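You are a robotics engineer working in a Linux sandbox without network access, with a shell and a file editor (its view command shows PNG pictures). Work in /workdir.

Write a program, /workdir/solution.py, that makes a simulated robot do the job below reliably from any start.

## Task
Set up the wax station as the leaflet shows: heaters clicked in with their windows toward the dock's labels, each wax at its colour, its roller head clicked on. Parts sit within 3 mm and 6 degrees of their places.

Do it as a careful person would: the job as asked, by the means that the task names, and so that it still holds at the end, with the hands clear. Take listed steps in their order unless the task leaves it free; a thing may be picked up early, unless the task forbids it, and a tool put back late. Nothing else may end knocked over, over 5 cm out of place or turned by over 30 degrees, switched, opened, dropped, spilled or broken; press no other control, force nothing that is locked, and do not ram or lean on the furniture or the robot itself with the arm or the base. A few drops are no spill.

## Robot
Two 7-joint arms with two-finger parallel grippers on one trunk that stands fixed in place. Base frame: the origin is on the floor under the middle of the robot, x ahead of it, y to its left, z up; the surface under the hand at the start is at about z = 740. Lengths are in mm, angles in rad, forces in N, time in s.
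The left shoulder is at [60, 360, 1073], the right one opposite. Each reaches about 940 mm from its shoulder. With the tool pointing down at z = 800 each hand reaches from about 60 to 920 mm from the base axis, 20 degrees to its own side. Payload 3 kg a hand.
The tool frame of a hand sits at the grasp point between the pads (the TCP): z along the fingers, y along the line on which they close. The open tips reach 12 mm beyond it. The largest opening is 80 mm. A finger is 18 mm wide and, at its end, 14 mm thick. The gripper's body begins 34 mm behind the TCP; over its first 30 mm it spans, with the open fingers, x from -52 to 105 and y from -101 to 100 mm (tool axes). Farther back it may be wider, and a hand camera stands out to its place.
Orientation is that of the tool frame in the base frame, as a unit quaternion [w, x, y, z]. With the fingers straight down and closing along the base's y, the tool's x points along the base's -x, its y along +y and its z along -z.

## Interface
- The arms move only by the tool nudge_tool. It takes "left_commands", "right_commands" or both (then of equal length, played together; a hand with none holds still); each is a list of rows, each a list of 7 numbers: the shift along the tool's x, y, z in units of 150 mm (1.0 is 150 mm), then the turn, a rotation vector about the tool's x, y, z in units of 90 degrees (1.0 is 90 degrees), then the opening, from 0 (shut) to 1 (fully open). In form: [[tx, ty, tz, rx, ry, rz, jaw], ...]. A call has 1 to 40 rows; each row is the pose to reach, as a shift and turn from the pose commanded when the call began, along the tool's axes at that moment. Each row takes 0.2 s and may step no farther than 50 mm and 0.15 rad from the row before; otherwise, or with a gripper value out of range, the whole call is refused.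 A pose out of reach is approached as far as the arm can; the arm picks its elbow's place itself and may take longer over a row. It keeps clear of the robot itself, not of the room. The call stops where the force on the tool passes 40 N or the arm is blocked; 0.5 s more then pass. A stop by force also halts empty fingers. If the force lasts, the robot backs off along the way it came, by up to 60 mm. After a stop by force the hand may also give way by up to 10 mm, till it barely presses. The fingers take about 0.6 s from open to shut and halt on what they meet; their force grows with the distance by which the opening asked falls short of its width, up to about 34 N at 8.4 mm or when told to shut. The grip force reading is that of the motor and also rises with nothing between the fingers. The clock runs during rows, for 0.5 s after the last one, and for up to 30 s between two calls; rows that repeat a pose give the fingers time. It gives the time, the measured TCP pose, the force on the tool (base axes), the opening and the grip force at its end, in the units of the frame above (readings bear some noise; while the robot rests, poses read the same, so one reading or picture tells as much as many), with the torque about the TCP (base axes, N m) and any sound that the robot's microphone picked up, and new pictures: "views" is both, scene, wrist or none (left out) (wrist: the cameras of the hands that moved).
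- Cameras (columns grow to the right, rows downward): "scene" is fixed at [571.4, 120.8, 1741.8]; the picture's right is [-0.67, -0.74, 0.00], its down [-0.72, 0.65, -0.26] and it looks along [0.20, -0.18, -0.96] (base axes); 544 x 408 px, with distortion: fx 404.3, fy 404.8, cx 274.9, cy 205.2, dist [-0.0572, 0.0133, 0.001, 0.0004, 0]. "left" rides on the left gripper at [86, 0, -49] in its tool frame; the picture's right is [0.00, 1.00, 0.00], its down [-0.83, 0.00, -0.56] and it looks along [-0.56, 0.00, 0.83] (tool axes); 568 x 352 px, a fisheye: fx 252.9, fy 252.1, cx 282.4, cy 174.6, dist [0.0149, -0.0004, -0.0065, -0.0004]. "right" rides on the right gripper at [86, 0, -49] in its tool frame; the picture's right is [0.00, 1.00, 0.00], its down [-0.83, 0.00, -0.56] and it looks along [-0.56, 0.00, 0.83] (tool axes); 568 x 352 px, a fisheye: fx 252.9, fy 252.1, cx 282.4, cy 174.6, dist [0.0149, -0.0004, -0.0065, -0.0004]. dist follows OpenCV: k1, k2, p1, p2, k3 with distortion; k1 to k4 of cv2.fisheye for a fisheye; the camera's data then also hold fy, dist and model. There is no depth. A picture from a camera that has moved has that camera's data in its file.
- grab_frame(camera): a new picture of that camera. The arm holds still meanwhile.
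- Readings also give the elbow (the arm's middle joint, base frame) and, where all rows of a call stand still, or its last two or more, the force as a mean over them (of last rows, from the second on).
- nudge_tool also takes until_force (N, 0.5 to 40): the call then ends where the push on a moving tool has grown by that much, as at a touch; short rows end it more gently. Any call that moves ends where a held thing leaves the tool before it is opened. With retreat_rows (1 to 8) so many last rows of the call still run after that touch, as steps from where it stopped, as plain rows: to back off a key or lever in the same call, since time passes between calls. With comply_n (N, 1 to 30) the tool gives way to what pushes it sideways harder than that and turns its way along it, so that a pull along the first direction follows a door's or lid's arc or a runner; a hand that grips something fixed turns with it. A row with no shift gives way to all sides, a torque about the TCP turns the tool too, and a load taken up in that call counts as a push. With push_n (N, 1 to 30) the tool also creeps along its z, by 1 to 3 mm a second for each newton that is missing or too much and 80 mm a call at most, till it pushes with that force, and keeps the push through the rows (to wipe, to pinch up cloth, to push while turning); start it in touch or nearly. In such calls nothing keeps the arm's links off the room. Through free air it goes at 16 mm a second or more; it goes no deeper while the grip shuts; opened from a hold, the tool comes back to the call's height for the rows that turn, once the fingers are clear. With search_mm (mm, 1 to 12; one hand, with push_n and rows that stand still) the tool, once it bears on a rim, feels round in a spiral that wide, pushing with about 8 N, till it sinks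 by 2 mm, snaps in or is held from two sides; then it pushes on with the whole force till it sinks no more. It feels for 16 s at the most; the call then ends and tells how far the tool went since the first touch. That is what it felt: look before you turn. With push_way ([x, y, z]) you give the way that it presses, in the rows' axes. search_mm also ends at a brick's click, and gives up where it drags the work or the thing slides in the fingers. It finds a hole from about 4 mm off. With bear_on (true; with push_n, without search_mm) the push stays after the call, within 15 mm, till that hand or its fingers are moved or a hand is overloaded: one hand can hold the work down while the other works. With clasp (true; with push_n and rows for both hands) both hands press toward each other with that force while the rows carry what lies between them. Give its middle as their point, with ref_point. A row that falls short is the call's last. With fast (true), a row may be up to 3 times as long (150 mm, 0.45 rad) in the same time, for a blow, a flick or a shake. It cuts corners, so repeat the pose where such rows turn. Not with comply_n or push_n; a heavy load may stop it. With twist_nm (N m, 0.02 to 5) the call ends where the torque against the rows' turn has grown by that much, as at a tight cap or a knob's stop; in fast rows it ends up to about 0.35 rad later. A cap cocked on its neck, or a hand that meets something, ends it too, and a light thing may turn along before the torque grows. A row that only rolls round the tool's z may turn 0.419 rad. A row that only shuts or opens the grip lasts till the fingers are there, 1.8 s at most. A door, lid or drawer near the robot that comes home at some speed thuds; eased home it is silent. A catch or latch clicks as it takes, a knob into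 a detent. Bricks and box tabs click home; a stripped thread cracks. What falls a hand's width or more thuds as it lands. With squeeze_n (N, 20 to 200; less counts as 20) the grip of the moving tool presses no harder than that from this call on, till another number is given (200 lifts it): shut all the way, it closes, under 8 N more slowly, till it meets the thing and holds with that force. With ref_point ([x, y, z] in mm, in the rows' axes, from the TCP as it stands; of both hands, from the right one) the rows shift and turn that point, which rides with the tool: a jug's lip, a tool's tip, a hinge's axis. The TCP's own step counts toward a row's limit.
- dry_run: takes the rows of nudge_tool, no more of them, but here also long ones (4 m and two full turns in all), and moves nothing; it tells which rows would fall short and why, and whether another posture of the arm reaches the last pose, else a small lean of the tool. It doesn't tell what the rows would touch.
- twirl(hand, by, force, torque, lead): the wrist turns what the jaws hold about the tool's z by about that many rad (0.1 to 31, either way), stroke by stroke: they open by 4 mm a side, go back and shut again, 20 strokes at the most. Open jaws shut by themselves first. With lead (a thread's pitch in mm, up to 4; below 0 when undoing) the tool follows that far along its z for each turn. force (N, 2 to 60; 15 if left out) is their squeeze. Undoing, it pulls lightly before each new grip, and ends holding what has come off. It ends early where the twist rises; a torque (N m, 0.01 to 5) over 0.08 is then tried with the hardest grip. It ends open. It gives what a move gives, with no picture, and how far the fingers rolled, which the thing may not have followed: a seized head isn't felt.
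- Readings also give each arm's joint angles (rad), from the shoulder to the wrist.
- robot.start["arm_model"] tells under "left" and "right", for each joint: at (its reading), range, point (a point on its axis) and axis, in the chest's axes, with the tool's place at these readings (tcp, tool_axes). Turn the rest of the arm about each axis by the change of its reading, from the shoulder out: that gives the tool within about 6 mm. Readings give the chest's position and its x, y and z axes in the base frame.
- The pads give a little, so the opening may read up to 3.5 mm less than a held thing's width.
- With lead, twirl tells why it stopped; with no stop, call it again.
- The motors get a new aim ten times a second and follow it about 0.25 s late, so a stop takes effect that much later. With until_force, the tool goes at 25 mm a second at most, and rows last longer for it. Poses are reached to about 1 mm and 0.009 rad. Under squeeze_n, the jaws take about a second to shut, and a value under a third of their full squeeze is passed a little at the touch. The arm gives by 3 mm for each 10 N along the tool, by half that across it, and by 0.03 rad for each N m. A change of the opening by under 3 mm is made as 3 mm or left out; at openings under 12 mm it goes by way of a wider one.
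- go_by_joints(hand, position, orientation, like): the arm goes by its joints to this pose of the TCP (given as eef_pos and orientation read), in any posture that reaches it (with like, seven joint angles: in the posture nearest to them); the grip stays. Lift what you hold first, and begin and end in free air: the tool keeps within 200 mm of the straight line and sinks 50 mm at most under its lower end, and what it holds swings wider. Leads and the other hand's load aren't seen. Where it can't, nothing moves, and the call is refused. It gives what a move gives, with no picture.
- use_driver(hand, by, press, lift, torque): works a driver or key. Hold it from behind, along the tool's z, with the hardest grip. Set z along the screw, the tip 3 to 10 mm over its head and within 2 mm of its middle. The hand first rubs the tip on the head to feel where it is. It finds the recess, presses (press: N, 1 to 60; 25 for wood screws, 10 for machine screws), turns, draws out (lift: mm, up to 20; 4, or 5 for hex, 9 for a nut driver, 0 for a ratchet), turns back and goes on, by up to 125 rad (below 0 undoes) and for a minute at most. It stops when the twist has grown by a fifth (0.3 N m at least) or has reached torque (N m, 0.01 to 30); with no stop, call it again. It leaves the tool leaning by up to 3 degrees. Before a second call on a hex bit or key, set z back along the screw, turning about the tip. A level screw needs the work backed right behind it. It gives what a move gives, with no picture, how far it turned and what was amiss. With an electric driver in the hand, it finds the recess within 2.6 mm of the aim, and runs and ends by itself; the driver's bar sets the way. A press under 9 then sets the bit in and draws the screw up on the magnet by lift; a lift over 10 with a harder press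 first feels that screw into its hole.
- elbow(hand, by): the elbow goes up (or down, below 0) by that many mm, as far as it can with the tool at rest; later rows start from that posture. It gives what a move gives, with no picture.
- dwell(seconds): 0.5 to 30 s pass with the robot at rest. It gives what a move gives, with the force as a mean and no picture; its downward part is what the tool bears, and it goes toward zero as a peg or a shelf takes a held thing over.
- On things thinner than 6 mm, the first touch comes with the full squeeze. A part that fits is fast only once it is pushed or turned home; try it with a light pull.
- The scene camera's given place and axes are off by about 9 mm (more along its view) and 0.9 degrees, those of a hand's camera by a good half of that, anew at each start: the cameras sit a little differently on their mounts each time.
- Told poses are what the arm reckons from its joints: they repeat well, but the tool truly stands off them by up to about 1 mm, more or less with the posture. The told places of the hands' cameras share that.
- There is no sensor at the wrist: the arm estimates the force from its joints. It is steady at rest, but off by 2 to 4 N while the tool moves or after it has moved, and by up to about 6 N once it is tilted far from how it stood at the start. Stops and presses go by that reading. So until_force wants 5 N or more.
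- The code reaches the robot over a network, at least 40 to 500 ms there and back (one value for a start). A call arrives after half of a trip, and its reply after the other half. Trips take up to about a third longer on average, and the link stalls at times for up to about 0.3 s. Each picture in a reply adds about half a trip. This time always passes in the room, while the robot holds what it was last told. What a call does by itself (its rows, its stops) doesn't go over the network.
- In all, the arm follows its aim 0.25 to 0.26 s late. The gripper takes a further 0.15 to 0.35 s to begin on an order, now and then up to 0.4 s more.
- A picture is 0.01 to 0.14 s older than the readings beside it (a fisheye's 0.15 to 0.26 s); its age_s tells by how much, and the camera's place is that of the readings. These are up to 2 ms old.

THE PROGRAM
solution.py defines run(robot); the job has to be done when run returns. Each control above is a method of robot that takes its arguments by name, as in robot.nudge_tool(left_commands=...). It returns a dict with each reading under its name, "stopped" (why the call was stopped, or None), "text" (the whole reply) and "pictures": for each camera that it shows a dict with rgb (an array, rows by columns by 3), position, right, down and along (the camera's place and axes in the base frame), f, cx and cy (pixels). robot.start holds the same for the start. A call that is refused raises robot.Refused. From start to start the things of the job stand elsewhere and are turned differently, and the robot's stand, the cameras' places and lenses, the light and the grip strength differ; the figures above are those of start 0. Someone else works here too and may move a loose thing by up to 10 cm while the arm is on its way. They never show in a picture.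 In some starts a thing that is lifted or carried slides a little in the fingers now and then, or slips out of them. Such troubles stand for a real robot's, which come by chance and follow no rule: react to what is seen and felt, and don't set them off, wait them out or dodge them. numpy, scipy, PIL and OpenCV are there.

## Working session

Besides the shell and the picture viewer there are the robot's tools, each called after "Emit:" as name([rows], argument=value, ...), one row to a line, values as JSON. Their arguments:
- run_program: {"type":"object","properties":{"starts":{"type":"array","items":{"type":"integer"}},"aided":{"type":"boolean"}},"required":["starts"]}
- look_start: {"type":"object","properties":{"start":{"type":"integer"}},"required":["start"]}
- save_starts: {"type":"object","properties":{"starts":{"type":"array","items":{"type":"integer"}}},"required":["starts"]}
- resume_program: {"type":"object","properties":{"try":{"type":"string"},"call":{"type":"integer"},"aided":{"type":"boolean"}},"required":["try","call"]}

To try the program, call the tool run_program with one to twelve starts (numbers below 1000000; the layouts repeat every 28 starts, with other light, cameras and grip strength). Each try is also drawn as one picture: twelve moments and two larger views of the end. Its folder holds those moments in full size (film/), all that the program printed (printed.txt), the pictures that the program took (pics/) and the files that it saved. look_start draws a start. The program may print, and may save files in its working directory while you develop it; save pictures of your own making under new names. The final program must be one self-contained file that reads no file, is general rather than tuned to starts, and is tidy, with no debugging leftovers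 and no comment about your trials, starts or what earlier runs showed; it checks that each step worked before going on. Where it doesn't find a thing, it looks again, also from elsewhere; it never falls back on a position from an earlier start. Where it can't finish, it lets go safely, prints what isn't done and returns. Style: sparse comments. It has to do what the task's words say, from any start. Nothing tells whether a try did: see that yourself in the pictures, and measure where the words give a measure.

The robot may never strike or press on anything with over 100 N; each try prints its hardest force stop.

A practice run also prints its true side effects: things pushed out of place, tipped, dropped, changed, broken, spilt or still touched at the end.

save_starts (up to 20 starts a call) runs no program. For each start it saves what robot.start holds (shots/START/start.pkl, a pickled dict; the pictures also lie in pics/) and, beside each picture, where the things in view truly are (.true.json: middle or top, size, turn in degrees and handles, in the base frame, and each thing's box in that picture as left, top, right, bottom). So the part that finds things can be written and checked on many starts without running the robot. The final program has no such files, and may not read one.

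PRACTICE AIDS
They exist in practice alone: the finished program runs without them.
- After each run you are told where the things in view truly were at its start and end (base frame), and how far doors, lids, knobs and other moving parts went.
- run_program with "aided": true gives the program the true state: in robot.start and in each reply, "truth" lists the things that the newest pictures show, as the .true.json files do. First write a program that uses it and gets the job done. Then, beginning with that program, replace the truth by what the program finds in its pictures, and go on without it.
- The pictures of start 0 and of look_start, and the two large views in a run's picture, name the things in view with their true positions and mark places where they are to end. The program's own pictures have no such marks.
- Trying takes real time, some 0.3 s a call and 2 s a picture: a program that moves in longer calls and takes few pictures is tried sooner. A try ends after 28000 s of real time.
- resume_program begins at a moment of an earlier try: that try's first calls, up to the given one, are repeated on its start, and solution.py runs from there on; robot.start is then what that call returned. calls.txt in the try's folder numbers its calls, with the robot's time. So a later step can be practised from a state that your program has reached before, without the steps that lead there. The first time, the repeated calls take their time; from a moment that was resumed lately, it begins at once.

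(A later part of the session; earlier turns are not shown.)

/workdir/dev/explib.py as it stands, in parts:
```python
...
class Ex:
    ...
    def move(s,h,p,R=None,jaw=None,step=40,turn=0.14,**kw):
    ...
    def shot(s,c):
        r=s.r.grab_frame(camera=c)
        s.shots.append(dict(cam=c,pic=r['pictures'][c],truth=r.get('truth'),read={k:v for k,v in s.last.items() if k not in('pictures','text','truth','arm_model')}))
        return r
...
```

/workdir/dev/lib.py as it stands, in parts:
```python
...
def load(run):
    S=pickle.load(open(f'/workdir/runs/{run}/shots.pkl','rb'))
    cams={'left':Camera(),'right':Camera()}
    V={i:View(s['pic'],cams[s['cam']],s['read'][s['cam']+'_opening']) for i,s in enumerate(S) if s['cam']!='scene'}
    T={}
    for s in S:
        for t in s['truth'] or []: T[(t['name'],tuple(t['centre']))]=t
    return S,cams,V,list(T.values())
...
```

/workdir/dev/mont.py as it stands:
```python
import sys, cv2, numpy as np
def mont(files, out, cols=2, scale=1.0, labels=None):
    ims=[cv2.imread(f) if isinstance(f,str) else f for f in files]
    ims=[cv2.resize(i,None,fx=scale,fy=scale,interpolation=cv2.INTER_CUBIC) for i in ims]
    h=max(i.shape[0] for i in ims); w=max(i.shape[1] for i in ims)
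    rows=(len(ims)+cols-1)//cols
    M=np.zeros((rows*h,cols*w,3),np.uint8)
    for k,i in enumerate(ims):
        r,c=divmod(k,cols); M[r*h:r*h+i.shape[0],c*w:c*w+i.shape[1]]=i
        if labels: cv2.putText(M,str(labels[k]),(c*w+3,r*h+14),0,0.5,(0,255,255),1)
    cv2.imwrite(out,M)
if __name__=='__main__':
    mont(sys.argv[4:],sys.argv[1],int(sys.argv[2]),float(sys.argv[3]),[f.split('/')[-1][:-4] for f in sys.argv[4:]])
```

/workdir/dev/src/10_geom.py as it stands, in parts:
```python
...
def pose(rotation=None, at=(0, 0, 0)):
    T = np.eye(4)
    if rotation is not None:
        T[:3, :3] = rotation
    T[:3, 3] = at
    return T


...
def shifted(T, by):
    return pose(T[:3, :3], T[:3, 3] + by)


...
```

```bash
cd /workdir; d=$(ls -d runs/*_start4 | tail -1); echo $d; grep -v -E "^(right|chest|left_elbow|left_joint|left_orient|left joints)" $d/printed.txt | cut -c1-330
```

```text
runs/006_start4
[855.99  19.51 747.86] [ 2.19  5.49  3.02 -0.   -0.    0.01]
{'stopped': None, 'text': 'left hand would fall short: row 2 (row 2: the arm is stretched; short by 104.0 mm and 0.0 rad; no clear posture reaches the last pose from here)', 'left hand would fall short': 'row 2 (row 2: the arm is stretched; short by 104.0 mm and 0.0 rad; no clear posture reaches the last pose from here)', 'truth
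{'stopped': None, 'text': 'every row is in reach', 'every row is in reach': '', 'truth': [{'name': 'wax heater dock', 'centre': [855.0, 20.0, 766.0], 'size': [300.0, 100.0, 36.0], 'yaw': -90.0, 'tilt': 0, 'foot_top_z': [748.0, 784.0]}, {'name': 'honey wax cartridge', 'centre': [722.0, -375.0, 752.0], 'size': [49.0, 24.0, 116.0],
move left [675. 275. 881.] err [-0.3  0.3  0.9] rot 0.003 stop None F [0.1, -0.1, -0.2] open 80.2 q [0.04, 0.435, 0.005, 2.061, -1.93, 0.131, -1.07]
heater [ 0.48  0.98 -0.02  0.    0.   -0.  ] 0.8888428626500643
move left [676.  274.6 846. ] err [-0.4  0.3 -0.2] rot 0.006 stop None F [0.5, -0.5, -0.5] open 80.2 q [-0.021, 0.518, 0.082, 2.019, -2.068, 0.173, -0.946]
move left [675.6 274.9 845.8] err [ 0.4 -0.1  0.4] rot 0.002 stop None F [0.6, -0.7, 2.3] open 60.0 q [-0.019, 0.52, 0.08, 2.018, -2.061, 0.171, -0.953]
clock: 21.5
left_eef_pos: [676.0, 274.8, 846.2]
left_contact_force: [0.6, -0.7, 2.3]
left_mean force: [0.27, -0.56, 0.99]
left_moment: [0.01, 0.02, 0.17]
left_opening: 60.0
left_finger_force: 43.4
move left [676.  274.8 936.2] err [-0.4  0.6 -1.4] rot 0.003 stop None F [0.8, -1.9, -3.0] open 60.0 q [0.031, 0.314, 0.002, 2.145, -1.58, 0.11, -1.428]
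move left [860.4  49.7 942.1] err [-0.2 -1.8 -0.2] rot 0.008 stop None F [-0.9, 0.1, -3.1] open 60.0 q [0.175, 0.953, 0.312, 1.178, -0.967, 0.525, -2.138]
move left [860.4  49.7 892.1] err [-0.6  0.1  0.5] rot 0.004 stop None F [-1.1, -2.1, -1.6] open 60.0 q [0.194, 1.03, 0.269, 1.152, -1.0, 0.466, -2.084]
held [-0.56  0.27  0.64  0.    0.    0.  ] 0.8439856039718208 dock [-0.24  0.44 -0.27 -0.   -0.   -0.  ] 0.8364717394307041 miss [ 0.48 -1.   -0.33  0.04  0.06 -0.06]
move left [860.9  50.4 892.9] err [ 0.7 -0.1  0.3] rot 0.002 stop None F [-1.5, -2.2, -1.5] open 60.0 q [0.192, 1.035, 0.274, 1.143, -0.995, 0.471, -2.093]
held [ 0.01  0.01  0.   -0.   -0.    0.  ] 0.8492960851271775 dock [-0.47  0.63  0.22 -0.   -0.   -0.01] 0.8338117732510392 miss [ 0.19  0.23 -0.01 -0.12  0.11 -0.02]
move left [861.2  50.7 893.2] err [-0.1  0.   0.7] rot 0.005 stop None F [-1.0, -2.2, -1.4] open 60.0 q [0.195, 1.03, 0.267, 1.15, -1.0, 0.466, -2.079]
held [ 0.02  0.01 -0.02 -0.   -0.    0.  ] 0.859611758805436 dock [-0.54  0.59 -0.23 -0.   -0.   -0.01] 0.8265307838564039 miss [-0.07  0.19  0.82  0.12 -0.07  0.24]
move left [861.1  50.5 893.1] err [ 0.3  0.5 -0.1] rot 0.007 stop None F [-0.9, -2.1, -1.3] open 60.0 q [0.195, 1.031, 0.265, 1.148, -1.0, 0.464, -2.077]
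move left [861.8  51.  893. ] err [-0.3  0.  -0.5] rot 0.000 stop None F [-1.0, -2.1, -1.1] open 60.0 q [0.195, 1.033, 0.265, 1.148, -1.0, 0.464, -2.077]
move left [861.1  51.  892.5] err [0.4 0.  0.1] rot 0.000 stop None F [-1.0, -2.2, -1.5] open 60.0 q [0.195, 1.033, 0.265, 1.148, -1.0, 0.464, -2.077]
move left [861.5  51.4 892.6] err [ 0.  -0.4  0. ] rot 0.000 stop None F [-1.0, -2.2, -1.4] open 60.0 q [0.195, 1.033, 0.265, 1.148, -1.0, 0.464, -2.077]
move left [861.5  50.6 892.6] err [0.  0.4 0. ] rot 0.000 stop None F [-0.9, -2.4, -1.4] open 60.0 q [0.195, 1.033, 0.265, 1.148, -1.0, 0.464, -2.077]
move left [861.5  51.  860.6] err [-0.6 -0.3  5.3] rot 0.003 stop stopped in row 8 (left hand): the force on the tool changed by as much as was asked; the commanded pose now lies on the row's line, as far along as the tool got F [-0.8, -1.5, 1.5] open 60.0 q [0.209, 1.082, 0.241, 1.121, -1.016, 0.44, -2.051]
clock: 38.2
left_eef_pos: [860.9, 50.7, 865.9]
left_contact_force: [-0.8, -1.5, 1.5]
left_moment: [0.3, 0.17, 0.2]
left_opening: 60.0
left_finger_force: 44.2
stopped in row 8 (left hand): the force on the tool changed by as much as was asked; the commanded pose now lies on the row's line, as far along as the tool got
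foot z 19.000815449764787
move left [860.9  50.7 855.9] err [ 0.1 -0.4  9.7] rot 0.002 stop None F [-3.8, 0.2, 15.2] open 60.0 q [0.213, 1.086, 0.239, 1.117, -1.018, 0.44, -2.051]
clock: 40.6
left_eef_pos: [861.0, 50.3, 865.6]
left_contact_force: [-3.8, 0.2, 15.2]
left_moment: [0.45, 0.4, 0.23]
left_opening: 60.0
left_finger_force: 44.1
foot z 18.700891630867318
move left [861.   50.3 865.6] err [-0.4  0.   0.3] rot 0.002 stop None F [-1.4, -1.4, 1.1] open 63.8 q [0.211, 1.08, 0.239, 1.122, -1.016, 0.44, -2.049]
move left [860.6  50.3 925.9] err [  0.2   0.7 -10.5] rot 0.001 stop None F [0.6, -0.8, -1.3] open 63.8 q [0.187, 0.99, 0.281, 1.169, -0.977, 0.489, -2.103]
[{'name': 'roll-on heater', 'centre': [860.0, 50.0, 817.0], 'size': [60.0, 36.0, 100.0], 'yaw': -90.0, 'tilt': 0, 'foot_top_z': [767.0, 867.0]}, {'name': 'roll-on heater', 'centre': [765.0, 263.0, 798.0], 'size': [60.0, 36.0, 100.0], 'yaw': -94.0, 'tilt': 0, 'foot_top_z': [748.0, 848.0]}, {'name': 'roll-on heater', 'centre': [85
move left [765. 263. 881.] err [-0.8  1.   0.4] rot 0.008 stop None F [-0.1, -1.2, -0.8] open 80.2 q [0.042, 0.653, -0.052, 1.813, -1.351, -0.077, -1.834]
heater [ 0.33  0.7  -0.17  0.    0.    0.02] 0.9129220232719452
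move left [765.6 262.6 845.8] err [ 0.8 -0.1 -0.8] rot 0.005 stop None F [-0.2, -1.9, 0.2] open 80.2 q [0.113, 0.757, -0.134, 1.66, -1.775, -0.106, -1.351]
move left [766.4 262.5 845. ] err [-0.3  0.   0.1] rot 0.002 stop None F [-0.6, -1.9, 0.0] open 60.0 q [0.113, 0.757, -0.136, 1.66, -1.772, -0.108, -1.354]
clock: 53.1
left_eef_pos: [766.1, 262.5, 845.1]
left_contact_force: [-0.6, -1.9, 0.0]
left_mean force: [-0.41, -1.87, 0.09]
left_moment: [0.07, 0.3, 0.28]
left_opening: 60.0
left_finger_force: 44.4
move left [766.1 262.5 935.1] err [-0.4  0.6 -0.4] rot 0.002 stop None F [0.4, -1.4, -2.5] open 60.0 q [-0.115, 0.541, 0.152, 1.895, -1.161, 0.026, -2.079]
move left [860.9 124.4 941.1] err [ 0.5 -0.1  2.1] rot 0.004 stop None F [-0.8, -0.3, -3.1] open 60.0 q [0.066, 0.855, 0.278, 1.353, -0.963, 0.394, -2.161]
move left [860.9 124.4 891.1] err [ 0.   0.5 -1.7] rot 0.004 stop None F [-0.1, -1.2, -1.5] open 60.0 q [0.105, 0.942, 0.213, 1.318, -1.019, 0.33, -2.084]
held [-0.46  0.48  0.32 -0.    0.    0.  ] 0.8512223233029715 dock [-0.49  1.37  0.13 -0.   -0.   -0.01] 0.5173040443832339 miss [ 0.98 -1.29 -2.11  0.14 -0.02  0.29]
move left [862.4 125.8 891.5] err [-0.  -0.5  0.2] rot 0.004 stop None F [-0.5, -1.5, -1.9] open 60.0 q [0.096, 0.944, 0.225, 1.312, -1.009, 0.339, -2.11]
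held [-0.02 -0.    0.04 -0.   -0.    0.  ] 0.8674754448656826 dock [-0.7   1.85  0.15 -0.   -0.   -0.01] 0.5450603857993596 miss [ 0.38 -0.82  0.19 -0.26  0.2   0.  ]
move left [862.8 126.  891.5] err [ 0.5 -0.  -0.1] rot 0.003 stop None F [-0.5, -1.6, -1.2] open 60.0 q [0.098, 0.944, 0.22, 1.312, -1.014, 0.328, -2.098]
held [-0.    0.   -0.03 -0.    0.    0.  ] 0.8679272152037462 dock [-0.59  0.51  0.   -0.   -0.   -0.  ] 0.5070643982574489 miss [-0.04  1.96 -0.28  0.18 -0.13 -0.4 ]
move left [861.6 125.8 891.7] err [-0.1 -0.1  0.8] rot 0.006 stop None F [0.3, -1.2, -1.9] open 60.0 q [0.101, 0.937, 0.22, 1.318, -1.011, 0.342, -2.096]
move left [861.5 125.7 860.5] err [0.4 0.2 8. ] rot 0.008 stop stopped in row 8 (left hand): the force on the tool changed by as much as was asked; the commanded pose now lies on the row's line, as far along as the tool got F [-0.8, -1.2, -1.7] open 60.0 q [0.115, 0.984, 0.192, 1.293, -1.031, 0.311, -2.063]
clock: 66.4
left_eef_pos: [861.9, 125.9, 868.5]
left_contact_force: [-0.8, -1.2, -1.7]
left_moment: [0.14, 0.23, 0.11]
left_opening: 60.0
left_finger_force: 43.5
stopped in row 8 (left hand): the force on the tool changed by as much as was asked; the commanded pose now lies on the row's line, as far along as the tool got
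foot z 22.813921496148282
move left [861.9 125.9 858.5] err [-0.2  0.7  8.4] rot 0.012 stop None F [-1.0, 2.0, 10.0] open 60.0 q [0.112, 0.988, 0.192, 1.293, -1.031, 0.295, -2.059]
clock: 68.9
left_eef_pos: [861.7, 126.6, 866.9]
left_contact_force: [-1.0, 2.0, 10.0]
left_moment: [-0.37, 0.44, 0.0]
left_opening: 60.0
left_finger_force: 44.0
foot z 21.23098847308472
move left [861.7 126.6 866.9] err [-0.1  0.6  0.4] rot 0.003 stop None F [0.1, 0.3, 1.5] open 63.8 q [0.108, 0.984, 0.195, 1.299, -1.03, 0.293, -2.061]
move left [861.6 127.2 927.3] err [-0.6 -2.4 -9.5] rot 0.025 stop None F [0.5, -2.1, -0.1] open 63.8 q [0.084, 0.892, 0.25, 1.339, -0.981, 0.372, -2.138]
[{'name': 'roll-on heater', 'centre': [860.0, 50.0, 817.0], 'size': [60.0, 36.0, 100.0], 'yaw': -90.0, 'tilt': 0, 'foot_top_z': [767.0, 867.0]}, {'name': 'roll-on heater', 'centre': [860.0, 125.0, 817.0], 'size': [60.0, 36.0, 100.0], 'yaw': -90.0, 'tilt': 0, 'foot_top_z': [767.0, 867.0]}, {'name': 'roll-on heater', 'centre': [85
```

```bash
cd /workdir; d=runs/006_start4; grep -i -E "sound|click|micro|heard" $d/printed.txt | cut -c1-200 | head; sed -n 28,40p $d/calls.txt | cut -c1-250; python3 - <<'E'
exec(open('/workdir/dev/lib.py').read())
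S,cams,V,TR=load('006_start4')
print(len(S),[s['cam'] for s in S]); print(S[10]['read'].keys())
mont([S[i]['pic']['rgb'][...,::-1] for i in (8,10,12,18,20,22)],'/workdir/view/a.png',2,1.4)
E
```

```text
28 34.1 s nudge_tool
29 35.1 s nudge_tool
30 35.5 s grab_frame
31 38.2 s nudge_tool
32 38.6 s grab_frame
33 40.6 s nudge_tool
34 40.9 s grab_frame
35 43.5 s nudge_tool
36 43.8 s grab_frame
37 45.2 s nudge_tool
38 45.5 s grab_frame
39 45.9 s grab_frame
40 48.0 s nudge_tool
24 ['left', 'left', 'left', 'left', 'left', 'left', 'left', 'left', 'left', 'left', 'left', 'left', 'left', 'scene', 'left', 'left', 'left', 'left', 'left', 'left', 'left', 'left', 'left', 'scene']
dict_keys(['stopped', 'clock', 'left_eef_pos', 'left_orientation', 'left_contact_force', 'left_moment', 'left_opening', 'left_finger_force', 'left_joint angles', 'left_elbow', 'right_eef_pos', 'right_orientation', 'right_contact_force', 'right_moment', 'right_opening', 'right_finger_force', 'right_joint angles', 'right_elbow', "left joints allow a turn about the tool's z of", 'chest position', 'chest axes'])
```

View /workdir/view/a.png

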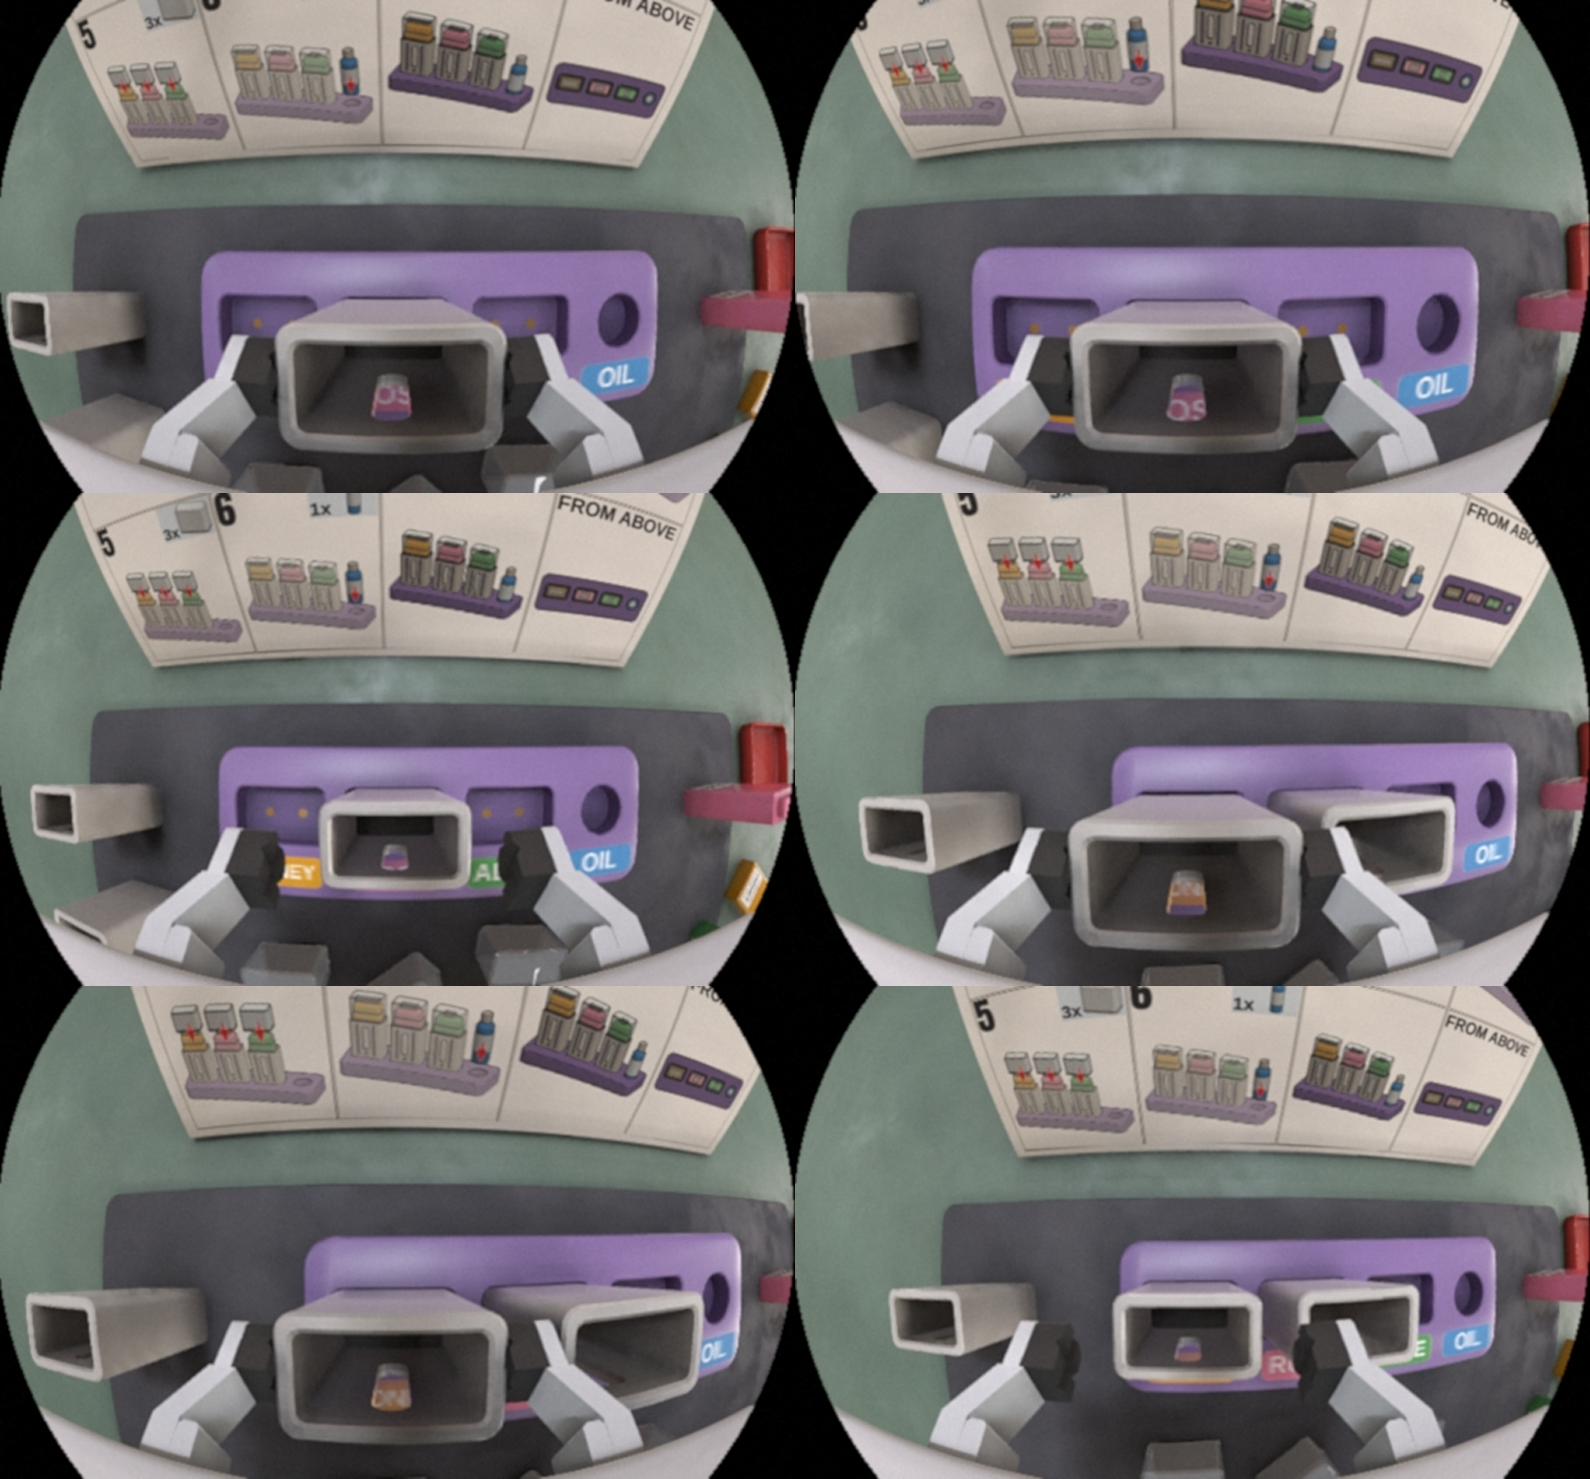

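```bash
cd /workdir; cat > dev/e4.py <<'E'
def run(robot):
    np.set_printoptions(precision=2,suppress=True,linewidth=200)
    e=Ex(robot); h='left'; e.jaw[h]=0
    def show(tag):
        r=e.last; print(tag,r['clock'],r[h+'_eef_pos'],r[h+'_contact_force'],r[h+'_opening'],r['stopped'],{k:v for k,v in r.items() if not k.startswith(('left_','right_','chest','left joints')) and k not in('text','pictures','truth','clock','stopped','arm_model')})
    def tool(): p,R=e.pose(h); return pose(R,p)
    def to(T,**k): e.move(h,T[:3,3],T[:3,:3],**k); show('  ')
    def tr(): print([(t['centre'],t['tilt']) for t in e.shot('scene')['truth'] if 'roll-on' in t['name']])
    show('start')
    for f in (10,20,29):
        e.last=robot.nudge_tool(left_commands=[[0,0,0,0,0,0,0]]*8,push_n=f,push_way=list(map(float,tool()[:3,:3].T@-Z))); show(f'push {f}'); tr()
    to(shifted(tool(),Z*4),step=1,until_force=8); tr()
    to(shifted(tool(),Z*4),step=1,until_force=8); tr()
    to(tool(),jaw=70); tr()
    to(shifted(tool(),Z*40)); tr()
    to(tool(),jaw=42)
    to(shifted(tool(),-Z*35),step=4,until_force=8); tr()
    for f in (10,20,29):
        e.last=robot.nudge_tool(left_commands=[[0,0,0,0,0,0,42/80]]*8,push_n=f,push_way=list(map(float,tool()[:3,:3].T@-Z))); show(f'push {f}'); tr()
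    to(shifted(tool(),Z*40)); tr()
E
cat dev/src/10_geom.py dev/src/20_vision.py dev/explib.py dev/e4.py > solution.py
```

```text
(no output)
```

Emit:
resume_program(try="runs/006_start4", call=31, aided=true)

```text
start 4: the program ran to its end; ended at 70 s after 25 calls; force stops 0; side effects: none; picture: runs/007_start4/film.png
truly, at the start (base frame, mm): wax heater dock middle [855.0, 20.0, 766.0], turned -90.0 degrees; honey wax cartridge middle [722.0, -375.0, 752.0], turned 143.0 degrees; clear roller cover middle [735.0, 130.0, 772.0], turned -86.0 degrees; rose wax cartridge middle [855.0, -242.0, 806.0], turned -86.0 degrees; clear roller cover middle [720.0, 44.0, 772.0], turned 131.0 degrees; aloe wax cartridge middle [697.0, -273.0, 806.0], turned -150.0 degrees; clear roller cover middle [751.0, -42.0, 772.0], turned 83.0 degrees; after wax oil bottle middle [670.0, -140.0, 804.0], turned -90.0 degrees; roll-on heater middle [675.0, 275.0, 798.0], turned -82.0 degrees; yellow roller head middle [655.0, 60.0, 762.0], turned -85.0 degrees; roll-on heater middle [765.0, 263.0, 798.0], turned -95.0 degrees; pink roller head middle [655.0, -30.0, 762.0], turned -98.0 degrees; roll-on heater middle [855.0, 275.0, 798.0], turned -87.0 degrees; green roller head middle [655.0, 150.0, 762.0], turned -90.0 degrees; wax station board middle [770.0, 20.0, 744.0], turned -90.0 degrees
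truly, at the end (base frame, mm): wax heater dock middle [855.0, 20.0, 766.0], turned -90.0 degrees; honey wax cartridge middle [722.0, -375.0, 752.0], turned 143.0 degrees; clear roller cover middle [735.0, 130.0, 772.0], turned -86.0 degrees; rose wax cartridge middle [855.0, -242.0, 806.0], turned -86.0 degrees; clear roller cover middle [720.0, 44.0, 772.0], turned 131.0 degrees; aloe wax cartridge middle [697.0, -273.0, 806.0], turned -150.0 degrees; clear roller cover middle [751.0, -42.0, 772.0], turned 83.0 degrees; after wax oil bottle middle [670.0, -140.0, 804.0], turned -90.0 degrees; roll-on heater middle [860.0, 50.0, 816.0], turned -90.0 degrees; yellow roller head middle [655.0, 60.0, 762.0], turned -85.0 degrees; roll-on heater middle [765.0, 263.0, 798.0], turned -94.0 degrees; pink roller head middle [655.0, -30.0, 762.0], turned -98.0 degrees; roll-on heater middle [855.0, 275.0, 798.0], turned -87.0 degrees; green roller head middle [655.0, 150.0, 762.0], turned -90.0 degrees; wax station board middle [770.0, 20.0, 744.0], turned -90.0 degrees; wax station leaflet middle [1074.0, 58.0, 873.0], turned -90.0 degrees
3, 0.433, -2.04]
   50.6 [860.8, 50.1, 864.6] [-2.1, -0.4, 17.7] 60.0 None {}
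[([860.0, 50.0, 816.0], 0), ([765.0, 263.0, 798.0], 0), ([855.0, 275.0, 798.0], 0)]
move left [860.8  50.1 864.6] err [ 0.   0.  -0.1] rot 0.000 stop None F [-0.8, -1.4, 1.2] open 69.9 q [0.218, 1.082, 0.229, 1.121, -1.025, 0.431, -2.039]
   53.0 [860.8, 50.1, 864.5] [-0.8, -1.4, 1.2] 69.9 None {}
[([860.0, 50.0, 816.0], 0), ([765.0, 263.0, 798.0], 0), ([855.0, 275.0, 798.0], 0)]
move left [860.8  50.1 904.5] err [  0.3   0.8 -11.7] rot 0.011 stop None F [0.0, -1.8, -0.7] open 69.9 q [0.197, 1.033, 0.265, 1.147, -0.988, 0.468, -2.089]
   54.7 [861.1, 50.9, 892.8] [0.0, -1.8, -0.7] 69.9 None {}
[([860.0, 50.0, 816.0], 0), ([765.0, 263.0, 798.0], 0), ([855.0, 275.0, 798.0], 0)]
move left [861.1  50.9 892.8] err [0.  0.  0.1] rot 0.002 stop None F [-0.1, -1.6, -1.1] open 42.2 q [0.197, 1.031, 0.265, 1.147, -0.99, 0.469, -2.089]
   56.7 [861.1, 50.9, 892.9] [-0.1, -1.6, -1.1] 42.2 None {}
move left [861.1  50.9 857.9] err [ 0.5  0.  24.7] rot 0.004 stop stopped in row 6 (left hand): the force on the tool changed by as much as was asked; the commanded pose now lies on the row's line, as far along as the tool got F [-0.6, -1.5, -0.1] open 42.2 q [0.206, 1.051, 0.25, 1.136, -1.0, 0.456, -2.073]
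   58.8 [861.6, 50.9, 882.6] [-0.6, -1.5, -0.1] 42.2 stopped in row 6 (left hand): the force on the tool changed by as much as was asked; the commanded pose now lies on the row's line, as far along as the tool got {'stopped in row 6 (left hand)': "the force on the tool changed by as much as was asked; the commanded pose now lies on the row's line, as far along as the tool got"}
[([860.0, 50.0, 816.0], 0), ([765.0, 263.0, 798.0], 0), ([855.0, 275.0, 798.0], 0)]
push 10 61.8 [861.5, 51.0, 882.5] [-3.5, 0.4, 11.2] 42.2 None {}
[([860.0, 50.0, 816.0], 0), ([765.0, 263.0, 798.0], 0), ([855.0, 275.0, 798.0], 0)]
push 20 64.6 [861.5, 50.9, 882.5] [-6.4, 1.8, 20.4] 42.2 None {}
[([860.0, 50.0, 816.0], 0), ([765.0, 263.0, 798.0], 0), ([855.0, 275.0, 798.0], 0)]
push 29 67.5 [861.6, 50.9, 882.4] [-9.9, 3.5, 30.0] 42.2 None {}
[([860.0, 50.0, 816.0], 0), ([765.0, 263.0, 798.0], 0), ([855.0, 275.0, 798.0], 0)]
move left [861.6  50.9 922.4] err [  0.    0.5 -22.1] rot 0.016 stop None F [-0.7, -0.8, -0.5] open 42.2 q [0.19, 1.019, 0.269, 1.155, -0.979, 0.464, -2.103]
   69.3 [861.6, 51.4, 900.3] [-0.7, -0.8, -0.5] 42.2 None {}
[([860.0, 50.0, 816.0], 0), ([765.0, 263.0, 798.0], 0), ([855.0, 275.0, 798.0], 0)]
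```

```bash
cd /workdir; head -20 runs/007_start4/printed.txt | cut -c1-330
```

```text
start 38.2 [860.9, 50.7, 865.7] [-0.8, -1.5, 1.5] 60.0 stopped in row 8 (left hand): the force on the tool changed by as much as was asked; the commanded pose now lies on the row's line, as far along as the tool got {'stopped in row 8 (left hand)': "the force on the tool changed by as much as was asked; the commanded pose now li
push 10 40.7 [860.9, 50.4, 865.6] [-1.8, -1.1, 7.6] 60.0 None {}
[([860.0, 50.0, 817.0], 0), ([765.0, 263.0, 798.0], 0), ([855.0, 275.0, 798.0], 0)]
push 20 43.5 [860.8, 50.1, 864.6] [-5.0, 1.4, 19.6] 60.0 None {'heard': 'snap'}
[([860.0, 50.0, 816.0], 0), ([765.0, 263.0, 798.0], 0), ([855.0, 275.0, 798.0], 0)]
push 29 46.4 [860.8, 50.1, 864.6] [-4.2, 1.2, 27.5] 60.0 None {}
[([860.0, 50.0, 816.0], 0), ([765.0, 263.0, 798.0], 0), ([855.0, 275.0, 798.0], 0)]
move left [860.8  50.1 868.6] err [ 0.  0. -4.] rot 0.002 stop None F [-3.5, 0.5, 23.3] open 60.0 q [0.216, 1.087, 0.232, 1.115, -1.023, 0.435, -2.042]
   48.4 [860.8, 50.1, 864.6] [-3.5, 0.5, 23.3] 60.0 None {}
[([860.0, 50.0, 816.0], 0), ([765.0, 263.0, 798.0], 0), ([855.0, 275.0, 798.0], 0)]
move left [860.8  50.1 868.6] err [ 0.  0. -4.] rot 0.000 stop None F [-2.1, -0.4, 17.7] open 60.0 q [0.216, 1.086, 0.23, 1.117, -1.023, 0.433, -2.04]
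   50.6 [860.8, 50.1, 864.6] [-2.1, -0.4, 17.7] 60.0 None {}
[([860.0, 50.0, 816.0], 0), ([765.0, 263.0, 798.0], 0), ([855.0, 275.0, 798.0], 0)]
move left [860.8  50.1 864.6] err [ 0.   0.  -0.1] rot 0.000 stop None F [-0.8, -1.4, 1.2] open 69.9 q [0.218, 1.082, 0.229, 1.121, -1.025, 0.431, -2.039]
   53.0 [860.8, 50.1, 864.5] [-0.8, -1.4, 1.2] 69.9 None {}
[([860.0, 50.0, 816.0], 0), ([765.0, 263.0, 798.0], 0), ([855.0, 275.0, 798.0], 0)]
move left [860.8  50.1 904.5] err [  0.3   0.8 -11.7] rot 0.011 stop None F [0.0, -1.8, -0.7] open 69.9 q [0.197, 1.033, 0.265, 1.147, -0.988, 0.468, -2.089]
   54.7 [861.1, 50.9, 892.8] [0.0, -1.8, -0.7] 69.9 None {}
[([860.0, 50.0, 816.0], 0), ([765.0, 263.0, 798.0], 0), ([855.0, 275.0, 798.0], 0)]
move left [861.1  50.9 892.8] err [0.  0.  0.1] rot 0.002 stop None F [-0.1, -1.6, -1.1] open 42.2 q [0.197, 1.031, 0.265, 1.147, -0.99, 0.469, -2.089]
```

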